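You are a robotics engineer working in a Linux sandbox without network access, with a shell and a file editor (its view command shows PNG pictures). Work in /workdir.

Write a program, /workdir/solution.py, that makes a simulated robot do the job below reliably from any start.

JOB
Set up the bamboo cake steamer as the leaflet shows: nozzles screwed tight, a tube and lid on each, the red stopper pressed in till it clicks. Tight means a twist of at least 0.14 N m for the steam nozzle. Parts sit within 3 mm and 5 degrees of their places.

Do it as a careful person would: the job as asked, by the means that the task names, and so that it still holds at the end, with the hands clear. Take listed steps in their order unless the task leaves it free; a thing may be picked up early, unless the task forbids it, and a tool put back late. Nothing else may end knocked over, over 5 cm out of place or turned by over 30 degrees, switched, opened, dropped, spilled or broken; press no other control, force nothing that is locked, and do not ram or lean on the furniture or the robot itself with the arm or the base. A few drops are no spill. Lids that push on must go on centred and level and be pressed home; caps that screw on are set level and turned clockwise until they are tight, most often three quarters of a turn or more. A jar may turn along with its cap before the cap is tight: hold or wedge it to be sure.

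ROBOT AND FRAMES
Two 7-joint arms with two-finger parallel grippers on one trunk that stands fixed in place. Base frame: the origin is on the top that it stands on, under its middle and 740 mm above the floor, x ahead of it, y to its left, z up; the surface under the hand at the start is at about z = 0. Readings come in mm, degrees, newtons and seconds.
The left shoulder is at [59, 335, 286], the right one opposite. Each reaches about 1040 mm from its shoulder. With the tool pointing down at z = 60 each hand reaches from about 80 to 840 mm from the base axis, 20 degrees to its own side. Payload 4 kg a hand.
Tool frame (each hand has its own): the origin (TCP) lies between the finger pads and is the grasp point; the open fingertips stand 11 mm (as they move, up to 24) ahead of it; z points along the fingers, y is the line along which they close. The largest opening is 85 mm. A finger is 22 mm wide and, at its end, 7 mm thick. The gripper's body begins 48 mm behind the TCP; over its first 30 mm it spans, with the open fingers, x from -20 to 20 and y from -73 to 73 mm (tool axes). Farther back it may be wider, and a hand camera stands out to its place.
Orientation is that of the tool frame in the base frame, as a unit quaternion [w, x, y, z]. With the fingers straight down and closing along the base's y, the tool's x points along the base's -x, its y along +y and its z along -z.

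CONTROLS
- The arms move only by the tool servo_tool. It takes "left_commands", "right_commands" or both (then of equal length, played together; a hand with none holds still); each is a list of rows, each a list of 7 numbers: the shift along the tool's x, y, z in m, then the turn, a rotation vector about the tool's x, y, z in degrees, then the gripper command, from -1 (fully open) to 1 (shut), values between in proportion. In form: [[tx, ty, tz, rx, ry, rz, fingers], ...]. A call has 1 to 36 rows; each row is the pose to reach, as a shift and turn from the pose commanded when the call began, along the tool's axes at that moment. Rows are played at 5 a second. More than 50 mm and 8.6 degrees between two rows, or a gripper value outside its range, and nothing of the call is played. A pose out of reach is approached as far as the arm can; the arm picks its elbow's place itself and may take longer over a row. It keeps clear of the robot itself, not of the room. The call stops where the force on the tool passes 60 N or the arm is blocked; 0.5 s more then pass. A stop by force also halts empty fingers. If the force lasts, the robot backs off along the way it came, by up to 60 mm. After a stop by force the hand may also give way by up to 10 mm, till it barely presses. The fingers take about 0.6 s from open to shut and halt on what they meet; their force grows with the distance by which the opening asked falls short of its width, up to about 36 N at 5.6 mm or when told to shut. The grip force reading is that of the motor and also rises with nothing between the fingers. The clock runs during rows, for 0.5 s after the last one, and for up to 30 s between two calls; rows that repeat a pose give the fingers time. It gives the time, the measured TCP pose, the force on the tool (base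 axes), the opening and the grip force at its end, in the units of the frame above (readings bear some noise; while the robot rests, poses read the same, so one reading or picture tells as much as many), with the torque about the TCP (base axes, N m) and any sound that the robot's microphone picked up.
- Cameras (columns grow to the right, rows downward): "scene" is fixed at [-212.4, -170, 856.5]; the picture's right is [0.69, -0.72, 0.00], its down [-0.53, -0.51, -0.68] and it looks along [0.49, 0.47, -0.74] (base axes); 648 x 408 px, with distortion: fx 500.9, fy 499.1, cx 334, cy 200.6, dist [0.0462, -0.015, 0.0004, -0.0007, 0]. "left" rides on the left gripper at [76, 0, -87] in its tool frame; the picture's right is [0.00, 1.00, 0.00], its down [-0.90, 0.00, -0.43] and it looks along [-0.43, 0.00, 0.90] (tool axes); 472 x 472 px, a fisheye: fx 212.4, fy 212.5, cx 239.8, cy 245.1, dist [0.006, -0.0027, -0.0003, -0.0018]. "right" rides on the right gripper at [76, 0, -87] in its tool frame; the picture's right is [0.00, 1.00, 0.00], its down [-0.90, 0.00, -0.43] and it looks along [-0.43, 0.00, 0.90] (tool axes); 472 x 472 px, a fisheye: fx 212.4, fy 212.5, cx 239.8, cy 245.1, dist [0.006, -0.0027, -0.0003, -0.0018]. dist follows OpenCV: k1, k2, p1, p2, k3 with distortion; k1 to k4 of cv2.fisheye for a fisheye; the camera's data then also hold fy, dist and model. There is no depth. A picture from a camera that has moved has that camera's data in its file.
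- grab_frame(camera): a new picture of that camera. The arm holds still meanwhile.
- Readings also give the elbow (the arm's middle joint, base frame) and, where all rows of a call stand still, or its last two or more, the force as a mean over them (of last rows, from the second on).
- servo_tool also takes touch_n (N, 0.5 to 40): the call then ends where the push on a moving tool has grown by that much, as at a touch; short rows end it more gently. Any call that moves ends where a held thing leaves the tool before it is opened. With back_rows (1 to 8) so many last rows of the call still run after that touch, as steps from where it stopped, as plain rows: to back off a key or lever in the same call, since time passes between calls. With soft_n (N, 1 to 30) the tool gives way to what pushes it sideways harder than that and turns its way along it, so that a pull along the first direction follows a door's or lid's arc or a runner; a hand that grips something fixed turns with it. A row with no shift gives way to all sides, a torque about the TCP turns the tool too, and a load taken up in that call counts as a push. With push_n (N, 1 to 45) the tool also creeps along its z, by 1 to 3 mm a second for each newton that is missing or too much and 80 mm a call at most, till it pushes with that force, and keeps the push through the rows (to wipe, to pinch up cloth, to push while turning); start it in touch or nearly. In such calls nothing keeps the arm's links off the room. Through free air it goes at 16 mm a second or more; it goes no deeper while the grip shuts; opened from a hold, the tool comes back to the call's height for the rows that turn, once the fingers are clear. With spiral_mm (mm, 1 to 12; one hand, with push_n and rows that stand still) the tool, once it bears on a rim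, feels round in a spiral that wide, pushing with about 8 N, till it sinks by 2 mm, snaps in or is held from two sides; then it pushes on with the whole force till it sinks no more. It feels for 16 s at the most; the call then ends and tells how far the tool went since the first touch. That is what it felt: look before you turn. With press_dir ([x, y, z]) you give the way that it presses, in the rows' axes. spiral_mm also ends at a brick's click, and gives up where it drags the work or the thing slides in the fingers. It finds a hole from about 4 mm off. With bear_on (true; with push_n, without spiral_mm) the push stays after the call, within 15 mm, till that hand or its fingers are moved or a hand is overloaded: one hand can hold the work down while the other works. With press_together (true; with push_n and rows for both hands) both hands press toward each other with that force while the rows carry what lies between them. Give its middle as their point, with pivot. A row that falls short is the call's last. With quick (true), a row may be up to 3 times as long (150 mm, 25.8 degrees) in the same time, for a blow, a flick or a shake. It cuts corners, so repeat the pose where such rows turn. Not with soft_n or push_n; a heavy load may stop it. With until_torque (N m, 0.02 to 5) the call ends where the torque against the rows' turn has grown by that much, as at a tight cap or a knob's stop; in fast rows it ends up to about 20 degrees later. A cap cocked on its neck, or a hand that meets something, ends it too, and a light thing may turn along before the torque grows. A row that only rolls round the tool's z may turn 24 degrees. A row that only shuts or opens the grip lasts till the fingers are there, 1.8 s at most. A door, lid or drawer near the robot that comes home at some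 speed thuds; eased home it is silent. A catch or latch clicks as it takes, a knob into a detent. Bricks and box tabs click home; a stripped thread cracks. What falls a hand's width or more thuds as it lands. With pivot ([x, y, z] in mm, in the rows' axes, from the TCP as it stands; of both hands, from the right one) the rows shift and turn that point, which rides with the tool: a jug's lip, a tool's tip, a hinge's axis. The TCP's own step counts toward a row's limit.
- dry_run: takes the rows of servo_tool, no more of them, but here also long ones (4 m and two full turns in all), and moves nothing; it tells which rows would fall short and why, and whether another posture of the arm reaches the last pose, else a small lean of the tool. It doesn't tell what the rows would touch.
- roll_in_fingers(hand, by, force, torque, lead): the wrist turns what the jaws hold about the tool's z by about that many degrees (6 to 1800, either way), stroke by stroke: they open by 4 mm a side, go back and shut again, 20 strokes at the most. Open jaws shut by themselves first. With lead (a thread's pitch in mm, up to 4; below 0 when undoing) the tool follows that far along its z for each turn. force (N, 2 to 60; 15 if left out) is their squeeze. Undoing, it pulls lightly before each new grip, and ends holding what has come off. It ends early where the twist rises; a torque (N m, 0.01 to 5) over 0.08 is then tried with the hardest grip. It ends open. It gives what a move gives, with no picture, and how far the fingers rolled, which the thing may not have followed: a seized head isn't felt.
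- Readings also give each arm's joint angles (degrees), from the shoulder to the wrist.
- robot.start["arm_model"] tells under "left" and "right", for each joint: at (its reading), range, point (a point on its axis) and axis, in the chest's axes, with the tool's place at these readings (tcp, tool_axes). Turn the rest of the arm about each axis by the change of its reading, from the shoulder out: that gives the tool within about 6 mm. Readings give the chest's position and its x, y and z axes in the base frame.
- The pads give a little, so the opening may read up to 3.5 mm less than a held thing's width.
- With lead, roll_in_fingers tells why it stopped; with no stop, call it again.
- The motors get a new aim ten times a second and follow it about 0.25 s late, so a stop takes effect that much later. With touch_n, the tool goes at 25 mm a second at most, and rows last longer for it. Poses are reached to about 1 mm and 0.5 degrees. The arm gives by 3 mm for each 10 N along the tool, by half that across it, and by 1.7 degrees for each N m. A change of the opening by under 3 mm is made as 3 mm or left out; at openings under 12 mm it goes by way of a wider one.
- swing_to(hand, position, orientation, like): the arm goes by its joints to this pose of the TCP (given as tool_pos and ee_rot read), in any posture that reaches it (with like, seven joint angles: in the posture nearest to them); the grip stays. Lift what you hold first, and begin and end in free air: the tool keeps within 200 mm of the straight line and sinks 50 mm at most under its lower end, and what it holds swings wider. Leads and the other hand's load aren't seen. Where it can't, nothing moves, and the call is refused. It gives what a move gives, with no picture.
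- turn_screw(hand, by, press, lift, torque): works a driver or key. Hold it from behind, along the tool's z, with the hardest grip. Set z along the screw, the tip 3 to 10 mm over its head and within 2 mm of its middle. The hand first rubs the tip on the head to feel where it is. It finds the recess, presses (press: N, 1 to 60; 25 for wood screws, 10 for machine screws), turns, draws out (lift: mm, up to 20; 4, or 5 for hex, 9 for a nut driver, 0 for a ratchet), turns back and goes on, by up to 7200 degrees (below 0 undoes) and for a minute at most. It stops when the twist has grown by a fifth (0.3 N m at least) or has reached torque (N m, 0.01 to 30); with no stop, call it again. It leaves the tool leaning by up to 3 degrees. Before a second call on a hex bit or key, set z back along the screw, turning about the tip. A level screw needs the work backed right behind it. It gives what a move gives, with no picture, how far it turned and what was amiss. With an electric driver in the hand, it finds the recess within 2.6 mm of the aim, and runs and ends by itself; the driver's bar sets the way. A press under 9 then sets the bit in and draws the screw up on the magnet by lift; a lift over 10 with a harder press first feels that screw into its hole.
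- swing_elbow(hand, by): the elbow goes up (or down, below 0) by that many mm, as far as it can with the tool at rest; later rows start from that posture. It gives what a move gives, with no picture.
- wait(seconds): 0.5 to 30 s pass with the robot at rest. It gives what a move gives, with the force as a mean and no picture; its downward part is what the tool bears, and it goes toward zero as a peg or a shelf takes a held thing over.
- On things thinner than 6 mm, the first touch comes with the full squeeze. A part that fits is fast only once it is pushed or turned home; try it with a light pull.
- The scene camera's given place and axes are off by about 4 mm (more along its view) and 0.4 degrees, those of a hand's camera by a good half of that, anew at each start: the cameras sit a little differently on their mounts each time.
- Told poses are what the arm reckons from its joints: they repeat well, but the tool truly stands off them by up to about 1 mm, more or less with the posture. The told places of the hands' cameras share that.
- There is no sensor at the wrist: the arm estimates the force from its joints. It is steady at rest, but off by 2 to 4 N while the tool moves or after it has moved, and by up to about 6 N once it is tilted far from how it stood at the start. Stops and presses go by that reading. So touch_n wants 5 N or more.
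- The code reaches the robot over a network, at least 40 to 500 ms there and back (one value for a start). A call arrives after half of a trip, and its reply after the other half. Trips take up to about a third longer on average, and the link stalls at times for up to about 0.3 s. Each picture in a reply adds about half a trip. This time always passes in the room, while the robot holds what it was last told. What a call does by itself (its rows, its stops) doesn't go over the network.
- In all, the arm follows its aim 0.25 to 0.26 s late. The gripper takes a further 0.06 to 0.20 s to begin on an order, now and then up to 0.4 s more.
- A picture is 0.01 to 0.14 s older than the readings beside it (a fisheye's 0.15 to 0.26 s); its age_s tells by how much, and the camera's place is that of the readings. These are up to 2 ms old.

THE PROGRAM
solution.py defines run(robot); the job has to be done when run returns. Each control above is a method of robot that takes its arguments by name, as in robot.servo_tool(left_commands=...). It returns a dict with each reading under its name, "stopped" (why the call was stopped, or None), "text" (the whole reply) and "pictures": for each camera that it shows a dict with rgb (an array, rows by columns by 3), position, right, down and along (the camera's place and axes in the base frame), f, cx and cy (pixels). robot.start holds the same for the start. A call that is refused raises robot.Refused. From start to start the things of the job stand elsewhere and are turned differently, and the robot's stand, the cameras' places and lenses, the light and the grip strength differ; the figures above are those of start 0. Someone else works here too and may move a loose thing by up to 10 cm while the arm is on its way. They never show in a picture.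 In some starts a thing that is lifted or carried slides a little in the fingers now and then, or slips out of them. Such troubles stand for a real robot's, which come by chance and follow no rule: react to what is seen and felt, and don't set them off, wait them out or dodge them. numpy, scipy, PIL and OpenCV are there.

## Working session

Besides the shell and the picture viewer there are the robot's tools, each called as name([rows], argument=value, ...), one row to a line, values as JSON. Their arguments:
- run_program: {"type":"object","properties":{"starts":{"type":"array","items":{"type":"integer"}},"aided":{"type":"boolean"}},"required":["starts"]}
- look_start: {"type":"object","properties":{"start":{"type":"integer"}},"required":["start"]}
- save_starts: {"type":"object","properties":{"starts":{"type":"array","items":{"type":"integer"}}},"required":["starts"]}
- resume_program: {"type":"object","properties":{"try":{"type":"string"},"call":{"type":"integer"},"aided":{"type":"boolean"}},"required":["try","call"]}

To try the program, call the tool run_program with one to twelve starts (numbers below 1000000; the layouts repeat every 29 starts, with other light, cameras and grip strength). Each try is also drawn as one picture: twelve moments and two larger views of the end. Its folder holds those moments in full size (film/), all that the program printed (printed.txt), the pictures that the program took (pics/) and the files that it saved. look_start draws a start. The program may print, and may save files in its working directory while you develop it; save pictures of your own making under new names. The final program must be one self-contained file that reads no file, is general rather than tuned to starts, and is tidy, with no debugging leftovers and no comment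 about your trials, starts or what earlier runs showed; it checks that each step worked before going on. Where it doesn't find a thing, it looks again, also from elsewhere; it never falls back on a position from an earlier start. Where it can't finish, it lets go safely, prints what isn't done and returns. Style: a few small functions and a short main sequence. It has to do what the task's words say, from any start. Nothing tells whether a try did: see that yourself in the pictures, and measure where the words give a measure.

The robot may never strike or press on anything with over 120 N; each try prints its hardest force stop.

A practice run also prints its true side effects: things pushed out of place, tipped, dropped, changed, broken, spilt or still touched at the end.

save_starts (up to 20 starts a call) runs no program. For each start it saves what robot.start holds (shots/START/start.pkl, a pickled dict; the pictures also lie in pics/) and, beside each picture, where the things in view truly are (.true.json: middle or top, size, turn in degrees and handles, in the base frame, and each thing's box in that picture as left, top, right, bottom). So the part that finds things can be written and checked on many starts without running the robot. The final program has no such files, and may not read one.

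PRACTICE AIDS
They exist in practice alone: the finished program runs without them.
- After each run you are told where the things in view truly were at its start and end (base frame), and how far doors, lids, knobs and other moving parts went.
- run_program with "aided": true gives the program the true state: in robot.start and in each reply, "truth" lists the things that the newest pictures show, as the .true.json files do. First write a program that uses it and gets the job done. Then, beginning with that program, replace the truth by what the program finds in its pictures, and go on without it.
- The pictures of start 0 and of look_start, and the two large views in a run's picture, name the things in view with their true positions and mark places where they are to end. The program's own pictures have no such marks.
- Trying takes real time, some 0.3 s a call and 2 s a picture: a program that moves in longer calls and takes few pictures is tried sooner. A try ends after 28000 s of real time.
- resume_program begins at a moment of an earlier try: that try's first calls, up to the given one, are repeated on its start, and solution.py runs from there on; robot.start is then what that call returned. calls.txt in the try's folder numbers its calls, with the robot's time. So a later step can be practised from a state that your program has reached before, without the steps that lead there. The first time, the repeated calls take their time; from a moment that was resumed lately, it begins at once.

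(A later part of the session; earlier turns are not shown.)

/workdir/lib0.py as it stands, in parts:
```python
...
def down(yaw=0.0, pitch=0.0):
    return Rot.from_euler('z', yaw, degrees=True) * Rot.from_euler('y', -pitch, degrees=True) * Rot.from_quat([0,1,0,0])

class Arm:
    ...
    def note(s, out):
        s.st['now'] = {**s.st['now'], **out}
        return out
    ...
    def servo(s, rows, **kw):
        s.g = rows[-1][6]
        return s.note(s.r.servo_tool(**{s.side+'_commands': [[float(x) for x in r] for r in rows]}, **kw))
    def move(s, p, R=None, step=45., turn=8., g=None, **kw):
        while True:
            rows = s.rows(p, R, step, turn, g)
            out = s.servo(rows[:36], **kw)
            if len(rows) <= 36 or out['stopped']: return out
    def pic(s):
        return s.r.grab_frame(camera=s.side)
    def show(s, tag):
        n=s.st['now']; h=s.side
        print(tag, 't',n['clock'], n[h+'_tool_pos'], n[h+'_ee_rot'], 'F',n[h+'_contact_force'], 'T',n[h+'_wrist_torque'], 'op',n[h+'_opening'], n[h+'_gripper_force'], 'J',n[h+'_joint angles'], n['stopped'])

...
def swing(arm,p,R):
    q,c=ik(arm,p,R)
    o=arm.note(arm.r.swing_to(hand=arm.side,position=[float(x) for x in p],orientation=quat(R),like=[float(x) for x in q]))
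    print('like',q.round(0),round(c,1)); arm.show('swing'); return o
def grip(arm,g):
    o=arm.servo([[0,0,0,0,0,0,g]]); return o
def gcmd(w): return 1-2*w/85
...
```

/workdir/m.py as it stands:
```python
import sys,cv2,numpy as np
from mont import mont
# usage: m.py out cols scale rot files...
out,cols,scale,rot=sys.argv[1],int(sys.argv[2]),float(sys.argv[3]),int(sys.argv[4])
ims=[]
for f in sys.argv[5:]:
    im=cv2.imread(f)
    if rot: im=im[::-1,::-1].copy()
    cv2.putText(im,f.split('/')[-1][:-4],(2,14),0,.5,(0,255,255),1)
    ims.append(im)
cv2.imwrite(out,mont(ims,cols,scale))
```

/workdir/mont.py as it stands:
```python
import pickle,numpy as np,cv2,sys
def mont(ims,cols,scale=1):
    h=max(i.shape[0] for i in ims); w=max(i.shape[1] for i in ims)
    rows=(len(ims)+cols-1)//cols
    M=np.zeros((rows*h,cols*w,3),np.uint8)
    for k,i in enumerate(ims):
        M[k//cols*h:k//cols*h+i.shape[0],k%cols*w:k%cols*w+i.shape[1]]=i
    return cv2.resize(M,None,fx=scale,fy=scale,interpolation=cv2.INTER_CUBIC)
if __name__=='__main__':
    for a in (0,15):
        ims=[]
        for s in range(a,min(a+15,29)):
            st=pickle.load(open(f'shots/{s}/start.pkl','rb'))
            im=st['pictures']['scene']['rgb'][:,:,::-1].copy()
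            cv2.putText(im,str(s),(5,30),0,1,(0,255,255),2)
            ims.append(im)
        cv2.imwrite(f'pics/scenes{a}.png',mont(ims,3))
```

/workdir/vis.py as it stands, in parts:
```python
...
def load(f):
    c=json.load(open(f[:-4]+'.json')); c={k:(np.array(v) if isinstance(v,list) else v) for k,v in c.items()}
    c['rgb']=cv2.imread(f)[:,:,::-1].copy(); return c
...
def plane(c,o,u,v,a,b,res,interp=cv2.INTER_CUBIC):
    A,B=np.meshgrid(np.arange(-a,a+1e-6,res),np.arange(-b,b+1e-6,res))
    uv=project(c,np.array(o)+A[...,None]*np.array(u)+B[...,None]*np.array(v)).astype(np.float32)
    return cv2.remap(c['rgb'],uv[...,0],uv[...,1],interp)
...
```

run_program(starts=[24], aided=true)

```text
start 24: the program crashed; ended at 40 s after 20 calls; force stops 0; side effects: putu stopper is still touched; picture: runs/004_start24/film.png
truly, at the start (base frame, mm): steam chest middle [445.0, 145.0, 48.0], turned -98.0 degrees; bamboo tube middle [362.0, 432.0, 40.0], turned -11.0 degrees; tube lid middle [180.0, -117.0, 17.0], turned 41.0 degrees; bamboo tube middle [191.0, 404.0, 40.0], turned 38.0 degrees; tube lid middle [290.0, -112.0, 17.0], turned -14.0 degrees; bamboo tube middle [420.0, -197.0, 40.0], turned -164.0 degrees; tube lid middle [486.0, 390.0, 17.0], turned 85.0 degrees; steam nozzle middle [233.0, 62.0, 14.0], turned -132.0 degrees; steam nozzle middle [279.0, -25.0, 14.0], turned -83.0 degrees; steam nozzle middle [357.0, 510.0, 14.0], turned -11.0 degrees; filler stopper middle [257.0, 201.0, 15.0], turned -87.0 degrees; leaflet middle [692.0, 45.0, 133.0], turned -90.0 degrees; grated palm sugar jar middle [710.0, 470.0, 55.0], turned -96.0 degrees
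truly, at the end (base frame, mm): steam chest middle [445.0, 145.0, 48.0], turned -98.0 degrees; bamboo tube middle [362.0, 432.0, 40.0], turned -11.0 degrees; tube lid middle [180.0, -117.0, 17.0], turned 41.0 degrees; bamboo tube middle [191.0, 404.0, 40.0], turned 38.0 degrees; tube lid middle [290.0, -112.0, 17.0], turned -14.0 degrees; tube lid middle [486.0, 390.0, 17.0], turned 85.0 degrees; steam nozzle middle [233.0, 62.0, 14.0], turned -132.0 degrees; steam nozzle middle [279.0, -25.0, 14.0], turned -83.0 degrees; steam nozzle middle [357.0, 510.0, 14.0], turned -11.0 degrees; filler stopper middle [291.0, 111.0, 252.0], turned -180.0 degrees; leaflet middle [692.0, 45.0, 133.0], turned -90.0 degrees
[254.1, -309.1, 658.9]
chest position: [0.0, -0.2, 285.8]
chest axes: [[1.0, 0.0, 0.0], [0.0, 1.0, 0.0], [0.0, 0.0, 1.0]]
like [ 37.  -1.  -0. 103.  -0.  78. 113.] 0.0
swing t 7.1 [300.4, -150.2, 330.0] [0.0, 0.257, 0.966, 0.001] F [1.1, 0.3, 1.4] T [-0.03, 0.17, -0.18] op 85.3 0.1 J [29.9, -0.9, -6.5, 103.2, -0.2, 77.6, 113.9] None
like [70. 39. -0. 67. -0. 74. 80.] 0.0
swing t 10.0 [256.7, 200.9, 220.0] [0.0, 0.261, 0.965, 0.0] F [-1.2, 0.8, 1.0] T [-0.11, -0.27, -0.03] op 85.3 0.0 J [70.1, 38.7, 1.1, 66.9, -0.7, 74.3, 80.7] None
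at t 13.1 [256.8, 200.6, 26.6] [-0.001, 0.257, 0.966, 0.0] F [0.7, -0.4, 2.3] T [0.04, 0.02, -0.16] op 60.3 0.1 J [69.5, 51.9, 0.1, 79.8, -0.2, 48.2, 80.9] None
grip stopper t 14.3 [257.2, 201.1, 26.6] [-0.001, 0.26, 0.966, 0.001] F [1.0, 0.5, 2.6] T [-0.1, 0.14, -0.2] op 31.2 34.7 J [69.5, 52.0, 0.2, 79.7, -0.3, 48.3, 80.6] None
like [ 27.  50.  -0. 141.  63. -95.  10.] 0.0
swing t 30.8 [289.7, 99.9, 250.1] [-0.5, 0.5, 0.5, 0.5] F [-2.8, -1.6, 1.2] T [-0.23, -0.02, -0.48] op 31.2 35.0 J [26.7, 49.7, -0.9, 141.6, 62.9, -94.6, 10.4] None
like [ 31.  -5.  -0. 110.  21.  88.  56.] 0.0
swing t 34.5 [290.1, 320.2, 338.0] [-0.152, 0.691, -0.69, -0.153] F [-0.6, 1.0, -0.9] T [0.03, -0.35, 0.01] op 85.3 0.0 J [26.8, -4.3, -3.8, 110.3, 21.0, 87.6, 56.0] None
view t 35.6 [289.6, 280.8, 297.8] [-0.153, 0.69, -0.69, -0.154] F [0.1, 0.3, -0.8] T [0.14, -0.16, -0.11] op 85.3 0.0 J [30.1, 1.0, -7.8, 113.1, 19.8, 82.6, 46.6] None
view t 36.8 [290.1, 241.4, 299.1] [-0.153, 0.691, -0.69, -0.154] F [1.4, 0.7, 0.0] T [0.11, 0.02, 0.07] op 85.3 0.0 J [33.4, 4.6, -10.8, 109.1, 18.5, 84.8, 41.0] None
Traceback (most recent call last):
  File "solution.py", line 103, in run
    swing(R,[*p,300],Rg)
    ~~~~~^^^^^^^^^^^^^^^
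  File "solution.py", line 64, in swing
    o=arm.note(arm.r.swing_to(hand=arm.side,position=[float(x) for x in p],orientation=quat(R),like=[float(x) for x in q]))
               ~~~~~~~~~~~~~~^^^^^^^^^^^^^^^^^^^^^^^^^^^^^^^^^^^^^^^^^^^^^^^^^^^^^^^^^^^^^^^^^^^^^^^^^^^^^^^^^^^^^^^^^^^^^
Refused: it found no way there; nothing moved
```

```bash
cd /workdir; P=runs/004_start24/pics; ls $P | grep png; cat runs/004_start24/calls.txt | tr '\n' ';'; python3 m.py pics/a.png 3 1.2 0 $(ls $P/*.png | grep -v /000)
```

```text
000_left.png
000_right.png
000_scene.png
006_right.png
010_right.png
012_right.png
017_left.png
020_left.png
022_left.png
1 4.1 s swing_to;2 7.1 s swing_to;3 10.0 s swing_to;4 11.4 s servo_tool;5 11.5 s grab_frame;6 13.1 s servo_tool;7 14.3 s servo_tool;8 14.5 s grab_frame;9 17.5 s servo_tool;10 17.7 s grab_frame;11 30.8 s swing_to;12 34.5 s swing_to;13 35.6 s servo_tool;14 35.8 s grab_frame;15 36.8 s servo_tool;16 37.0 s grab_frame;17 38.7 s servo_tool;18 38.9 s grab_frame;19 40.0 s servo_tool;
```

View /workdir/pics/a.png

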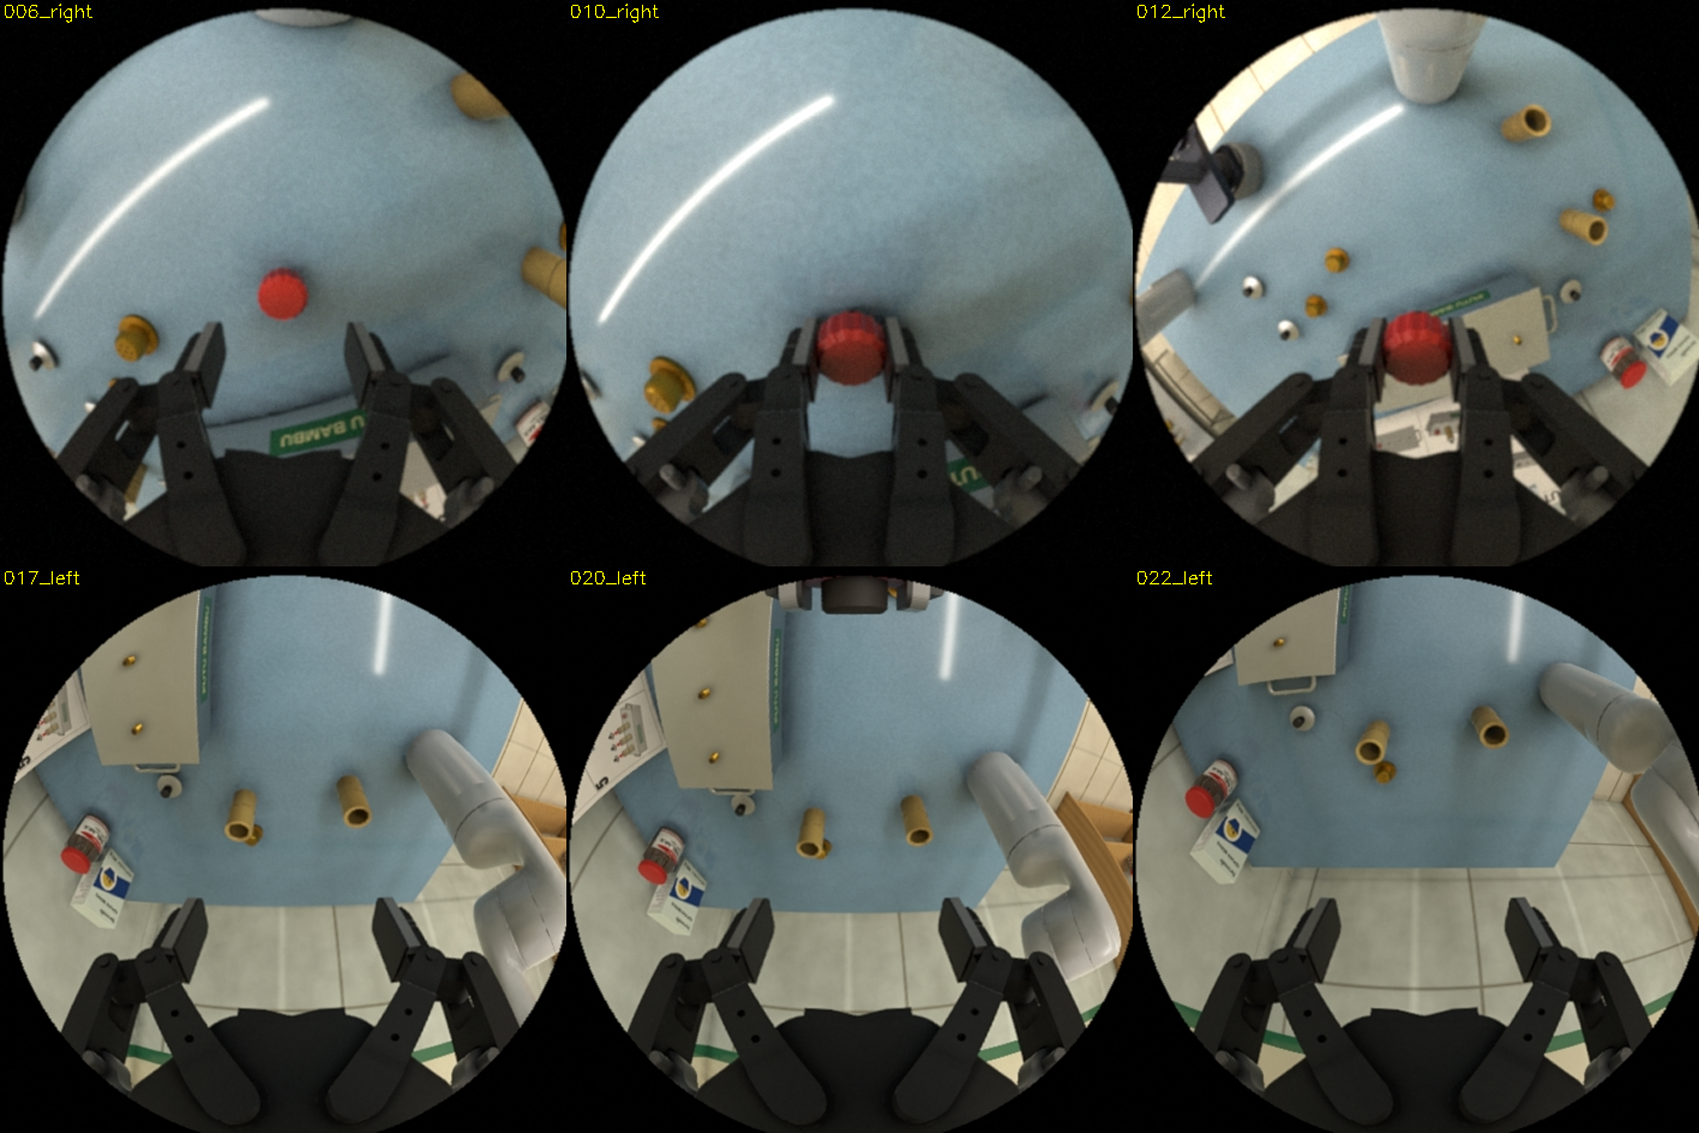

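```bash
cd /workdir; cat lib0.py > solution.py; cat >> solution.py <<'E'

def run(robot):
    st={'now':robot.start}
    L,R=Arm(robot,'left',st),Arm(robot,'right',st)
    swing(R,[300,-150,330],down(0))
    Rl=down(-45,64.5); C=np.array([76,0,-87.]); d=np.array([.7071,-.7071,0])
    H=np.array([400,-120,300.])
    swing(L,H-d*330-Rl.apply(C),Rl)
    for name,p,z in (('stopper',[257,201],28),('nozzle',[233,62],26),('lid',[290,-112],38),('tube',[420,-197],72)):
        Rg=down(-45)
        R.move([*p,220],Rg) if name!='stopper' else (L.move(H-d*330-Rl.apply(C)+[0,150,100],Rl),R.move([*p,220],Rg))
        R.move([*p,z+60],Rg,g=gcmd(60)); R.pic()
        R.move([*p,z],Rg,step=20);R.show('at')
        o=grip(R,1);R.show('grip '+name); R.pic()
        R.move([*p,220],Rg)
        R.move(H,Rg); R.show('held')
        dz=-15 if name!='tube' else -35
        L.move(H-d*260-Rl.apply(C)+[0,0,dz],Rl)
        if name=='stopper': L.pic()
        L.move(H-d*170-Rl.apply(C)+[0,0,dz],Rl); L.show('view'); L.pic()
        R2=down(-45,95)
        L.move(H-d*150-R2.apply(C)+[0,0,dz-90],R2); L.show('view'); L.pic()
        L.move(H-d*260-Rl.apply(C)+[0,0,dz],Rl)
        if name=='stopper':
            R.move(H,down(45)); L.pic(); L.move(L.pos+[0,0,100],Rl); L.pic(); R.move(H,Rg)
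        L.move(H-d*330-Rl.apply(C)+[0,150,100],Rl)
        R.move([*p,220],Rg)
        R.move([*p,z+10],Rg); R.move([*p,z+.5],Rg); grip(R,gcmd(60)); R.move([*p,220],Rg)
E
```

```text
(no output)
```

run_program(starts=[24], aided=true)

```text
start 24: the program crashed; ended at 3 s after 2 calls; force stops 0; side effects: none; picture: runs/005_start24/film.png
truly, at the start (base frame, mm): steam chest middle [445.0, 145.0, 48.0], turned -98.0 degrees; bamboo tube middle [362.0, 432.0, 40.0], turned -11.0 degrees; tube lid middle [180.0, -117.0, 17.0], turned 41.0 degrees; bamboo tube middle [191.0, 404.0, 40.0], turned 38.0 degrees; tube lid middle [290.0, -112.0, 17.0], turned -14.0 degrees; bamboo tube middle [420.0, -197.0, 40.0], turned -164.0 degrees; tube lid middle [486.0, 390.0, 17.0], turned 85.0 degrees; steam nozzle middle [233.0, 62.0, 14.0], turned -132.0 degrees; steam nozzle middle [279.0, -25.0, 14.0], turned -83.0 degrees; steam nozzle middle [357.0, 510.0, 14.0], turned -11.0 degrees; filler stopper middle [257.0, 201.0, 15.0], turned -87.0 degrees; leaflet middle [692.0, 45.0, 133.0], turned -90.0 degrees; grated palm sugar jar middle [710.0, 470.0, 55.0], turned -96.0 degrees
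truly, at the end (base frame, mm): steam chest middle [445.0, 145.0, 48.0], turned -98.0 degrees; bamboo tube middle [362.0, 432.0, 40.0], turned -11.0 degrees; tube lid middle [180.0, -117.0, 17.0], turned 41.0 degrees; bamboo tube middle [191.0, 404.0, 40.0], turned 38.0 degrees; tube lid middle [290.0, -112.0, 17.0], turned -14.0 degrees; bamboo tube middle [420.0, -197.0, 40.0], turned -164.0 degrees; tube lid middle [486.0, 390.0, 17.0], turned 85.0 degrees; steam nozzle middle [233.0, 62.0, 14.0], turned -132.0 degrees; steam nozzle middle [279.0, -25.0, 14.0], turned -83.0 degrees; steam nozzle middle [357.0, 510.0, 14.0], turned -11.0 degrees; filler stopper middle [257.0, 201.0, 15.0], turned -87.0 degrees; grated palm sugar jar middle [710.0, 470.0, 55.0], turned -96.0 degrees; leaflet middle [692.0, 45.0, 133.0], turned -90.0 degrees
like [ 37.  -1.  -0. 103.  -0.  78. 143.] 0.0
swing t 3.0 [299.7, -149.8, 330.1] [-0.001, 0.001, 1.0, -0.002] F [0.6, 1.5, 1.7] T [-0.13, 0.01, -0.19] op 85.3 0.2 J [30.8, -0.7, -5.9, 103.0, 0.1, 77.9, 143.2] None
Traceback (most recent call last):
  File "solution.py", line 78, in run
    swing(L,H-d*330-Rl.apply(C),Rl)
    ~~~~~^^^^^^^^^^^^^^^^^^^^^^^^^^
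  File "solution.py", line 64, in swing
    o=arm.note(arm.r.swing_to(hand=arm.side,position=[float(x) for x in p],orientation=quat(R),like=[float(x) for x in q]))
               ~~~~~~~~~~~~~~^^^^^^^^^^^^^^^^^^^^^^^^^^^^^^^^^^^^^^^^^^^^^^^^^^^^^^^^^^^^^^^^^^^^^^^^^^^^^^^^^^^^^^^^^^^^^
Refused: it found no way there; nothing moved
```

```bash
cd /workdir; cat lib0.py > solution.py; cat >> solution.py <<'E'

def run(robot):
    st={'now':robot.start}
    L,R=Arm(robot,'left',st),Arm(robot,'right',st)
    swing(R,[300,-150,330],down(-45))
    Y=-75
    Rl=down(Y,64.5); C=np.array([76,0,-87.]); d=np.array([np.cos(np.radians(Y)),np.sin(np.radians(Y)),0])
    H=np.array([450,-370,300.])
    swing(L,[380,300,330],down(Y))
    for name,p,z in (('stopper',[257,201],28),('nozzle',[233,62],26),('lid',[290,-112],38),('tube',[420,-197],72)):
        Rg=down(-45)
        if name=='stopper': L.move([380,480,330])
        R.move([*p,220],Rg)
        R.move([*p,z+60],Rg,g=gcmd(60)); R.pic()
        R.move([*p,z],Rg,step=20);R.show('at')
        o=grip(R,1);R.show('grip '+name); R.pic()
        R.move([*p,220],Rg)
        R.move(H,down(Y)); R.show('held')
        dz=-15 if name!='tube' else -35
        L.move([400,100,330],down(Y))
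        L.move(H-d*260-Rl.apply(C)+[0,0,dz],Rl)
        if name=='stopper': L.pic()
        L.move(H-d*170-Rl.apply(C)+[0,0,dz],Rl); L.show('view'); L.pic()
        R2=down(Y,85)
        L.move(H-d*160-R2.apply(C)+[0,0,dz-90],R2); L.show('view'); L.pic()
        L.move(H-d*260-Rl.apply(C)+[0,0,dz],Rl)
        if name=='stopper':
            R.move(H,down(Y-90)); L.pic(); L.move(L.pos+[0,0,100],Rl); L.pic(); R.move(H,down(Y))
        L.move([400,100,330],down(Y)); L.move([380,480,330])
        R.move([*p,220],Rg)
        R.move([*p,z+10],Rg); R.move([*p,z+.5],Rg); grip(R,gcmd(60)); R.move([*p,220],Rg)
E
```

```text
(no output)
```

run_program(starts=[24], aided=true)

```text
start 24: the program ran to its end; ended at 189 s after 97 calls; force stops 0; side effects: none; picture: runs/006_start24/film.png
truly, at the start (base frame, mm): steam chest middle [445.0, 145.0, 48.0], turned -98.0 degrees; bamboo tube middle [362.0, 432.0, 40.0], turned -11.0 degrees; tube lid middle [180.0, -117.0, 17.0], turned 41.0 degrees; bamboo tube middle [191.0, 404.0, 40.0], turned 38.0 degrees; tube lid middle [290.0, -112.0, 17.0], turned -14.0 degrees; bamboo tube middle [420.0, -197.0, 40.0], turned -164.0 degrees; tube lid middle [486.0, 390.0, 17.0], turned 85.0 degrees; steam nozzle middle [233.0, 62.0, 14.0], turned -132.0 degrees; steam nozzle middle [279.0, -25.0, 14.0], turned -83.0 degrees; steam nozzle middle [357.0, 510.0, 14.0], turned -11.0 degrees; filler stopper middle [257.0, 201.0, 15.0], turned -87.0 degrees; leaflet middle [692.0, 45.0, 133.0], turned -90.0 degrees; grated palm sugar jar middle [710.0, 470.0, 55.0], turned -96.0 degrees
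truly, at the end (base frame, mm): steam chest middle [445.0, 145.0, 48.0], turned -98.0 degrees; bamboo tube middle [362.0, 432.0, 40.0], turned -11.0 degrees; tube lid middle [180.0, -117.0, 17.0], turned 41.0 degrees; bamboo tube middle [191.0, 404.0, 40.0], turned 38.0 degrees; tube lid middle [290.0, -112.0, 17.0], turned -13.0 degrees; bamboo tube middle [421.0, -195.0, 40.0], turned -150.0 degrees; tube lid middle [486.0, 390.0, 17.0], turned 85.0 degrees; steam nozzle middle [233.0, 63.0, 14.0], turned -132.0 degrees; steam nozzle middle [279.0, -25.0, 14.0], turned -83.0 degrees; steam nozzle middle [357.0, 510.0, 14.0], turned -11.0 degrees; filler stopper middle [256.0, 202.0, 15.0], turned -86.0 degrees; leaflet middle [692.0, 45.0, 133.0], turned -90.0 degrees; kopitiam cup middle [697.0, -432.0, 33.0], turned -60.0 degrees; grated palm sugar jar middle [710.0, 470.0, 55.0], turned -96.0 degrees; coarse rice flour box middle [730.0, 600.0, 80.0], turned -82.0 degrees
 -0.001] F [0.1, 1.2, 1.6] T [-0.23, 0.02, -0.16] op 60.1 0.0 J [58.1, 41.1, -11.6, 109.2, 14.8, 31.3, 55.2] None
grip nozzle t 79.7 [232.3, 62.7, 29.1] [-0.001, 0.383, 0.924, 0.001] F [-1.2, 1.9, 4.9] T [-0.33, 0.01, -0.14] op 29.1 34.0 J [58.0, 40.6, -11.8, 109.5, 14.8, 31.2, 55.3] None
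held t 85.3 [449.2, -371.0, 301.7] [0.001, 0.61, 0.792, -0.003] F [1.8, 1.2, -0.6] T [-0.15, 0.12, -0.05] op 29.1 34.7 J [3.6, 12.1, 12.0, 93.9, -2.3, 74.3, 113.5] None
view t 92.7 [434.2, -312.8, 314.9] [0.422, 0.514, 0.672, -0.326] F [-2.5, 0.6, 1.3] T [0.33, 0.04, 0.35] op 85.3 0.1 J [20.7, 43.9, -51.3, 92.9, -34.0, -7.1, -111.8] None
view t 94.4 [434.1, -305.4, 265.2] [0.536, 0.449, 0.586, -0.41] F [0.9, 0.0, 0.8] T [0.34, 0.13, -0.34] op 85.3 0.2 J [8.7, 81.9, -79.8, 105.0, 1.8, -37.7, -102.8] None
at t 119.1 [290.0, -111.8, 37.8] [0.0, 0.383, 0.924, -0.001] F [0.1, 0.8, 2.1] T [-0.11, -0.07, -0.08] op 60.3 0.1 J [37.2, 31.7, -8.1, 130.1, 13.2, 19.1, 78.4] None
grip lid t 121.0 [290.0, -111.1, 39.3] [0.0, 0.383, 0.924, -0.001] F [1.7, 0.2, 5.4] T [-0.03, 0.17, -0.13] op 16.4 34.8 J [37.1, 31.5, -8.2, 130.0, 13.1, 19.4, 78.5] None
held t 125.8 [451.0, -368.5, 300.3] [0.0, 0.605, 0.796, 0.0] F [0.9, 0.9, 2.7] T [-0.05, 0.13, -0.26] op 16.4 35.1 J [0.2, 12.4, 7.5, 93.8, -1.7, 74.0, 113.2] None
view t 133.3 [434.2, -312.9, 315.9] [0.423, 0.516, 0.671, -0.324] F [-2.4, 0.8, 0.6] T [0.23, -0.02, 0.15] op 85.3 0.0 J [19.6, 45.1, -54.1, 92.7, -45.6, -8.5, -98.5] None
view t 135.0 [432.5, -306.0, 264.4] [0.533, 0.449, 0.585, -0.415] F [-1.6, 0.7, -0.9] T [0.0, 0.2, 0.05] op 85.3 0.0 J [8.2, 87.8, -86.2, 104.9, -3.9, -37.4, -90.8] None
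at t 157.0 [421.2, -197.6, 71.3] [0.003, 0.383, 0.924, 0.002] F [-0.2, 1.4, 1.5] T [-0.29, -0.13, -0.11] op 60.3 0.0 J [14.9, 31.2, -7.0, 116.9, 7.0, 32.0, 108.0] None
grip tube t 158.8 [421.1, -197.5, 71.2] [0.003, 0.383, 0.924, 0.002] F [0.0, 1.4, 1.7] T [-0.31, -0.1, -0.1] op 41.6 34.7 J [14.9, 31.2, -7.0, 116.9, 7.0, 32.0, 108.0] None
held t 163.7 [450.9, -368.4, 300.1] [-0.002, 0.608, 0.794, -0.001] F [0.6, -0.1, 1.6] T [-0.19, -0.07, -0.25] op 41.6 34.6 J [-3.5, 12.6, 2.9, 93.4, -0.6, 74.3, 111.6] None
view t 170.8 [434.4, -313.0, 294.8] [0.422, 0.515, 0.672, -0.325] F [-1.0, 1.0, 0.1] T [0.16, 0.02, 0.01] op 85.3 0.0 J [18.4, 48.8, -57.2, 94.0, -42.0, -12.1, -98.9] None
view t 172.5 [433.3, -304.9, 244.8] [0.536, 0.449, 0.585, -0.41] F [-2.8, 0.1, -0.6] T [0.16, 0.14, 0.37] op 85.3 0.0 J [8.2, 90.7, -85.8, 105.2, -1.4, -38.5, -89.8] None
```

```bash
cd /workdir; P=runs/006_start24/pics; ls $P | grep png | tr '\n' ' '; grep -E "^(at|grip|held)" runs/006_start24/printed.txt | cut -c1-150|head -4; python3 m.py pics/a.png 4 1 1 $(ls $P/*left.png | grep -v /000)
```

```text
000_left.png 000_right.png 000_scene.png 008_right.png 012_right.png 019_left.png 021_left.png 023_left.png 027_left.png 029_left.png 043_right.png 047_right.png 055_left.png 057_left.png 072_right.png 075_right.png 083_left.png 085_left.png 098_right.png 102_right.png 109_left.png 111_left.png at t 26.3 [257.6, 201.3, 27.6] [-0.001, 0.382, 0.924, 0.0] F [0.0, 0.2, 1.7] T [-0.07, 0.08, -0.21] op 60.3 0.1 J [63.1, 52.8, -11.7, 79.3, 12.1, 49.2
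grip stopper t 28.1 [257.7, 201.3, 27.6] [-0.002, 0.383, 0.924, 0.001] F [-0.2, 0.4, 1.8] T [-0.11, 0.05, -0.19] op 31.7 34.9 J [63.0, 52.7, -11.7, 79
held t 35.1 [448.7, -370.5, 301.1] [0.001, 0.611, 0.792, 0.0] F [1.4, -0.2, 0.7] T [-0.02, 0.18, -0.17] op 31.7 34.4 J [-0.3, 11.9, 7.1, 94.1, -1.5, 7
at t 77.9 [232.7, 62.6, 25.8] [0.0, 0.383, 0.924, -0.001] F [0.1, 1.2, 1.6] T [-0.23, 0.02, -0.16] op 60.1 0.0 J [58.1, 41.1, -11.6, 109.2, 14.8, 31.3
```

View /workdir/pics/a.png

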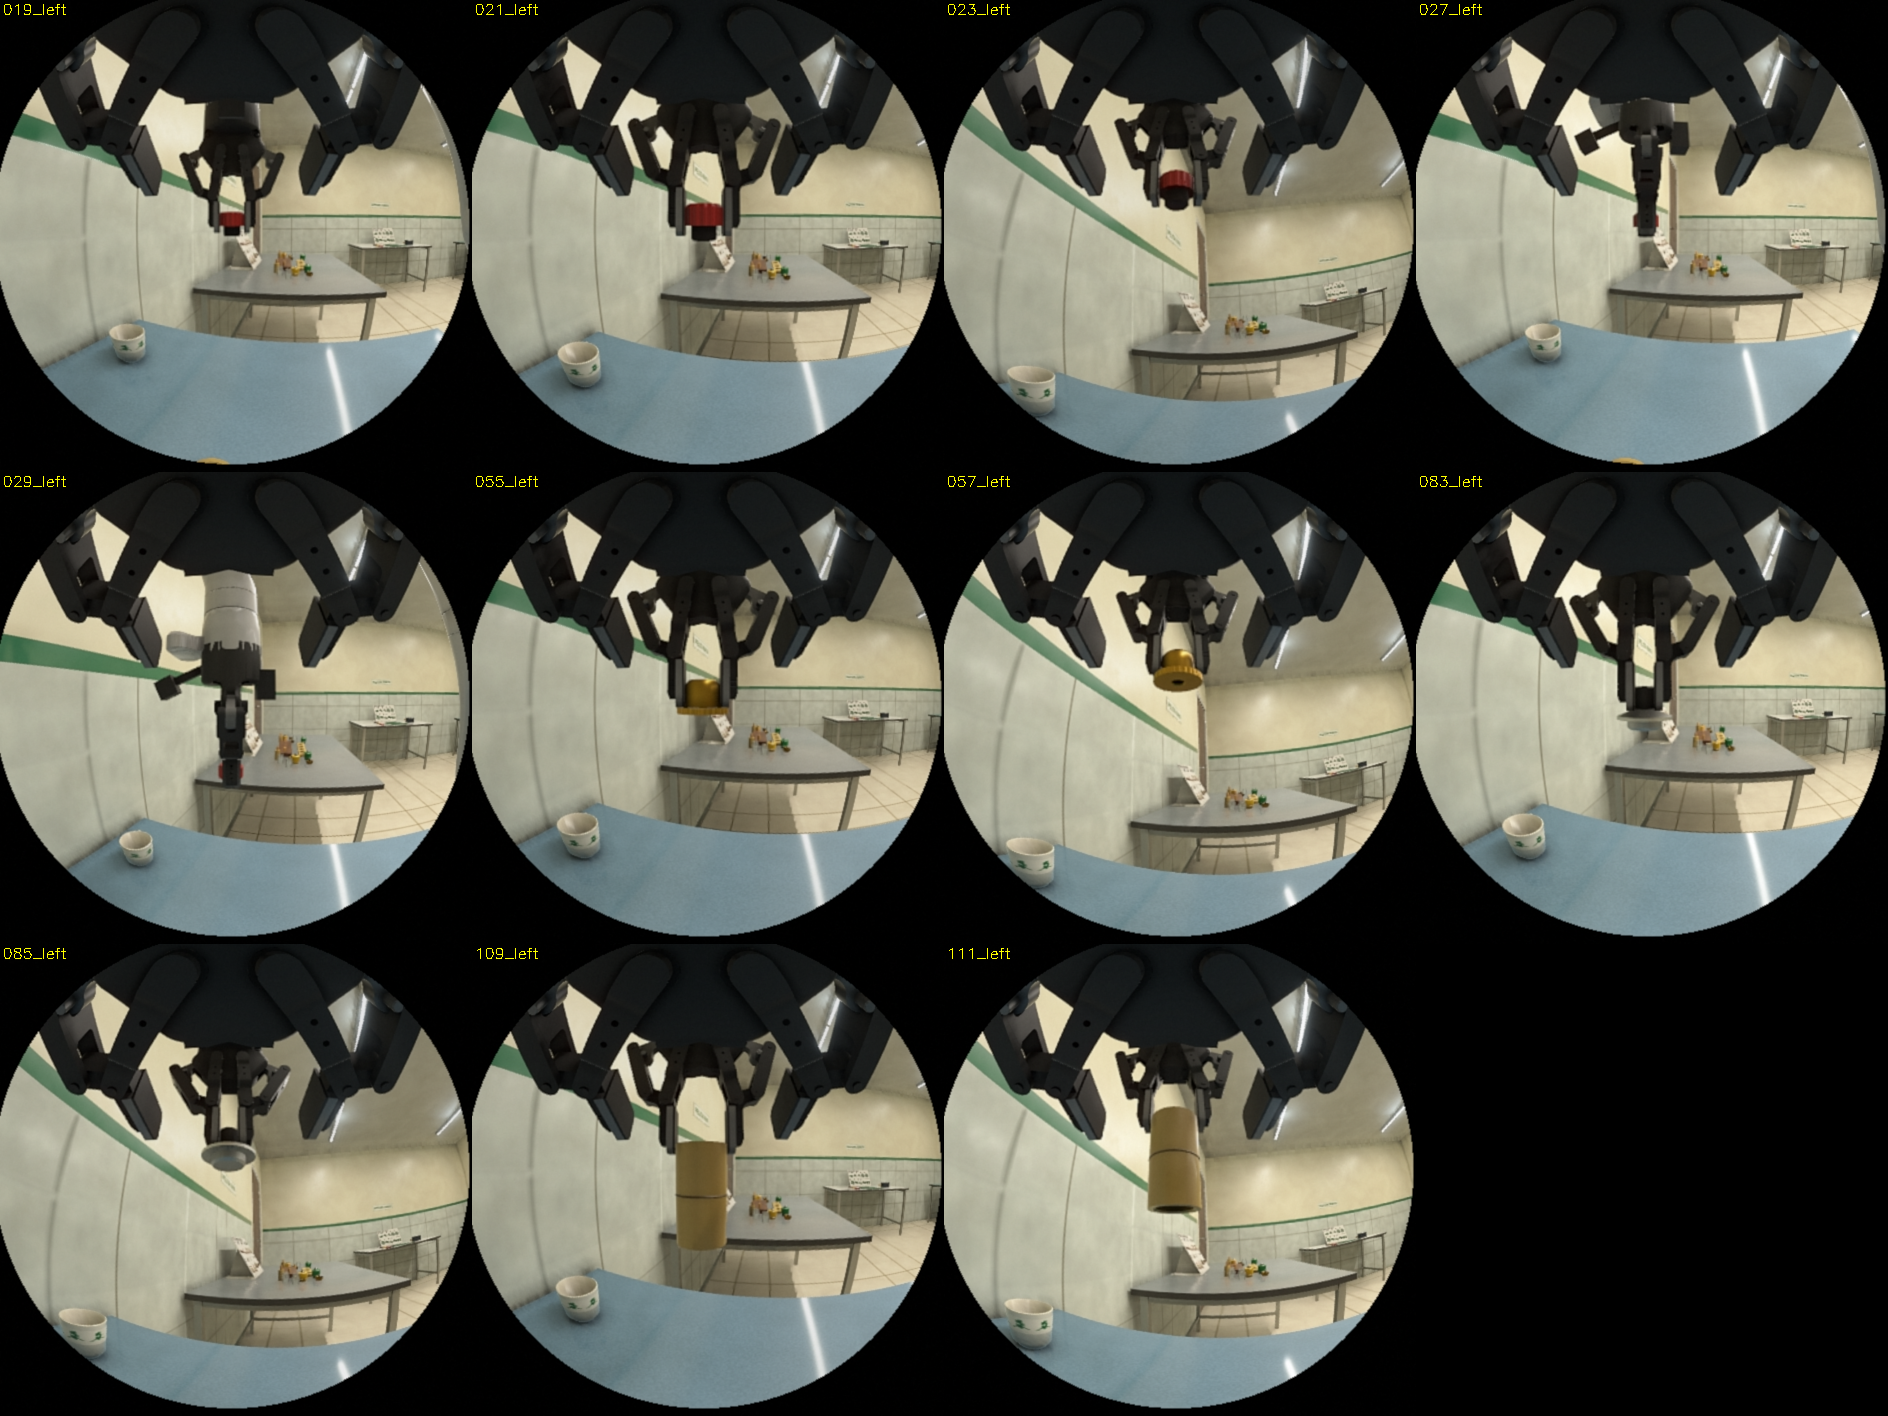

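```bash
cd /workdir; python3 - <<'E'
from vis import *
from mont import mont
P='/workdir/runs/006_start24/pics/'
a=np.radians(-75);u=np.array([np.sin(a),-np.cos(a),0]);v=[0,0,-1]
def grid(im,a,b,res,z0,step=10):
    im=np.clip((im/255.)**.7*255,0,255).astype(np.uint8)
    for x in range(-int(a//step)*step,int(a)+1,step):
        X=int((x+a)/res); cv2.line(im,(X,0),(X,8),(0,0,255)); cv2.putText(im,str(x),(X-10,20),0,.35,(0,255,255))
        for y in range(-int(b//step)*step,int(b)+1,step):
            Y=int((y+b)/res); cv2.circle(im,(X,Y),1,(0,255,0),-1)
    for y in range(-int(b//step)*step,int(b)+1,step):
        Y=int((y+b)/res); cv2.putText(im,str(z0+y),(0,Y+4),0,.35,(0,255,255))
    return im
ims=[]
for n,H in(('021',[448.7,-370.5,301.1]),('055',[449.2,-371,301.7]),('083',[451,-368.5,300.3])):
    c=load(P+n+'_left.png')
    ims.append(grid(plane(c,np.array(H)+[0,0,-20],u,v,30,30,.1)[:,:,::-1].copy(),30,30,.1,20))
for n,H,z in(('023',[448.7,-370.5,301.1],27.6),('057',[449.2,-371,301.7],29.1),('085',[451,-368.5,300.3],39.3)):
    c=load(P+n+'_left.png')
    ims.append(grid(plane(c,np.array(H)+[0,0,-z],u,[np.cos(a),np.sin(a),0],30,30,.1)[:,:,::-1].copy(),30,30,.1,0))
cv2.imwrite('pics/a.png',mont(ims,3))
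ims=[]
for n in('019','029'):
    c=load(P+n+'_left.png')
    ims.append(grid(plane(c,np.array([448.7,-370.5,301.1])+[0,0,80],u,v,120,120,.35)[:,:,::-1].copy(),120,120,.35,-80,20))
cv2.imwrite('pics/b.png',mont(ims,2))
E
```

```text
(no output)
```

View /workdir/pics/a.png

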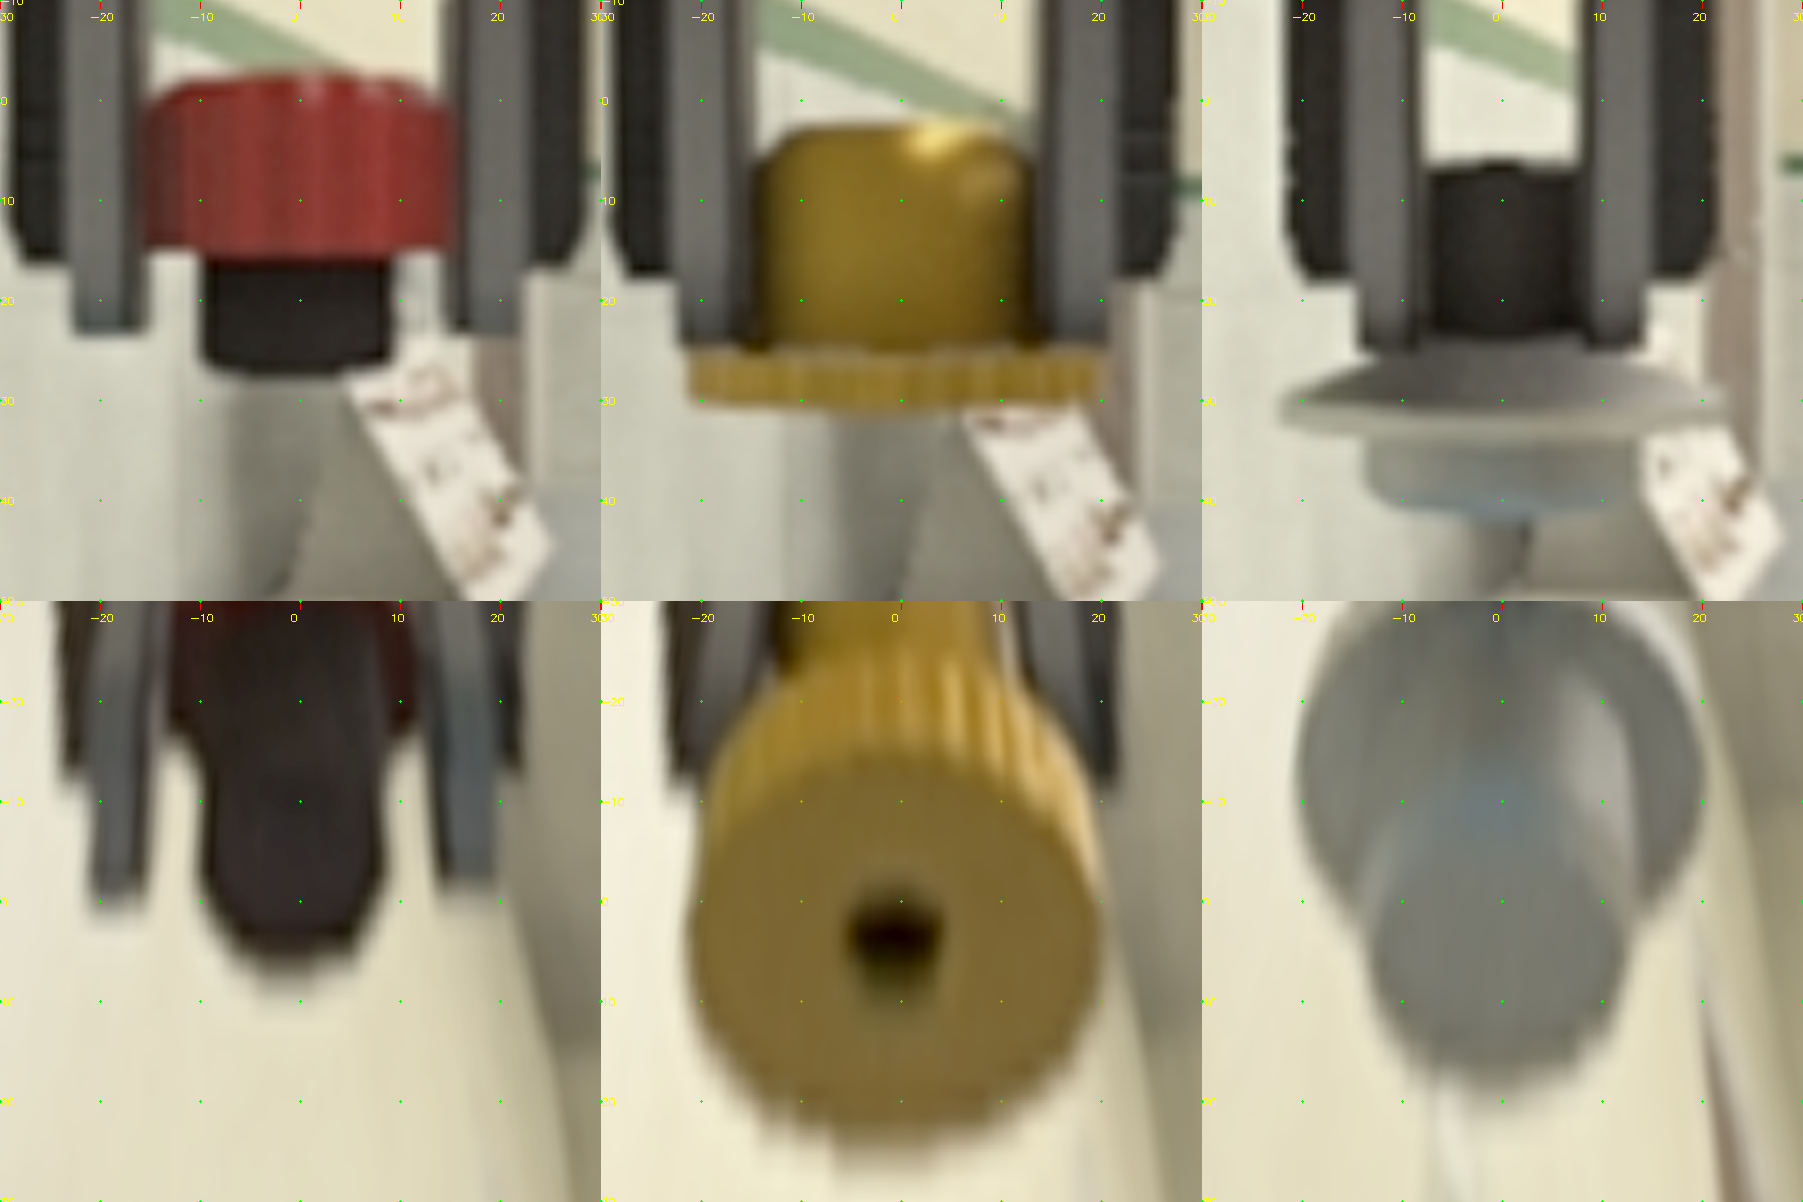

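View /workdir/pics/b.png

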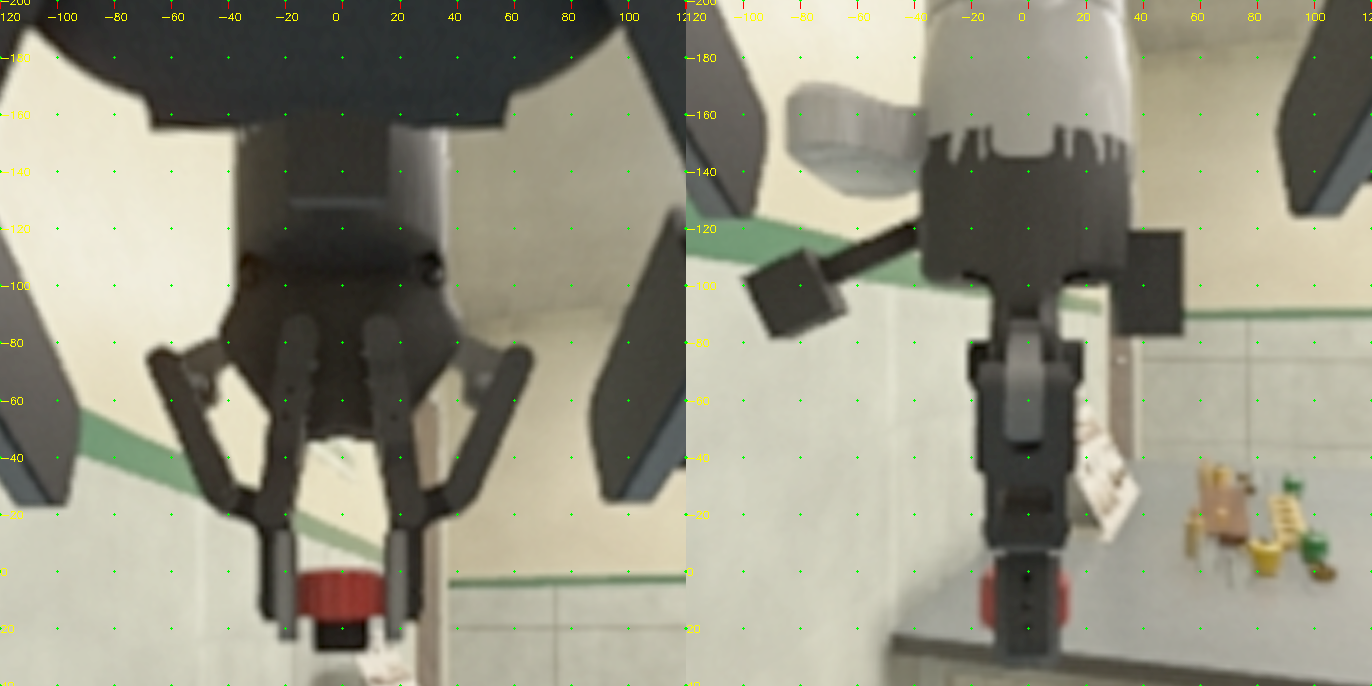

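```bash
cd /workdir
cat lib0.py > solution.py; cat >> solution.py <<'E'

BASE={'stopped','text','clock','pictures','truth','chest position','chest axes'}
def extra(o):
    return {k:v for k,v in o.items() if k not in BASE and not k.startswith('left_') and not k.startswith('right_') and 'joints allow' not in k}
def run(robot):
    st={'now':robot.start}
    L,R=Arm(robot,'left',st),Arm(robot,'right',st)
    swing(R,[300,-150,330],down(-45))
    swing(L,[380,480,330],down(-45))
    a=np.radians(-98); u=np.array([np.cos(a),np.sin(a)]); c=np.array([445,145.])
    def log(tag,o):
        n=o;h='right'
        print(tag,n['clock'],n[h+'_tool_pos'],'F',n[h+'_contact_force'],'T',n[h+'_wrist_torque'],'op',n[h+'_opening'],n[h+'_gripper_force'],'J7',n[h+'_joint angles'][6],n['stopped'],extra(o))
    def truth(name,near):
        o=R.pic()
        for t in o['truth']:
            if t['name']==name and np.linalg.norm(np.array(t['centre'][:2])-near)<30: print('   true',t)
    for name,p,z,s,ze in (('filler stopper',[257,201],36,128,95),('steam nozzle',[233,62],31,54,93),('bamboo tube',[420,-197],72,54,106),('tube lid',[290,-112],41.5,54,165)):
        Rg=down(-45)
        R.move([*p,240],Rg)
        R.move([*p,z+60],Rg,g=gcmd(60))
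        R.move([*p,z+5],Rg,step=20);R.move([*p,z],Rg,step=20)
        log('grip',grip(R,1))
        R.move([*p,240],Rg)
        t=c+u*s
        R.move([*t,240],Rg); R.pic()
        R.move([*t,ze+z+6],Rg); log('above',R.move([*t,ze+z+4],Rg)); R.pic()
        o=R.move([*t,ze+z-25],Rg,step=2,touch_n=6); log('touch',o); truth(name,t)
        still=[[0,0,0,0,0,0,1]]*6
        if name=='filler stopper':
            for f in (10,15,20,25,30,35,40):
                o=R.servo(still,push_n=f); log('push %d'%f,o)
                if 'click' in o['text']: break
            print(o['text'])
        elif name=='steam nozzle':
            o=R.servo(still,push_n=8,spiral_mm=4); log('spiral',o); truth(name,t)
            o=R.note(robot.roll_in_fingers(hand='right',by=1080,force=20,torque=0.22,lead=1.5)); log('roll',o); print(o['text'])
        else:
            o=R.servo(still,push_n=8,spiral_mm=4); log('spiral',o)
        truth(name,t)
        log('open',grip(R,gcmd(60))); R.move([*t,260],Rg); truth(name,t)
E
```

```text
(no output)
```

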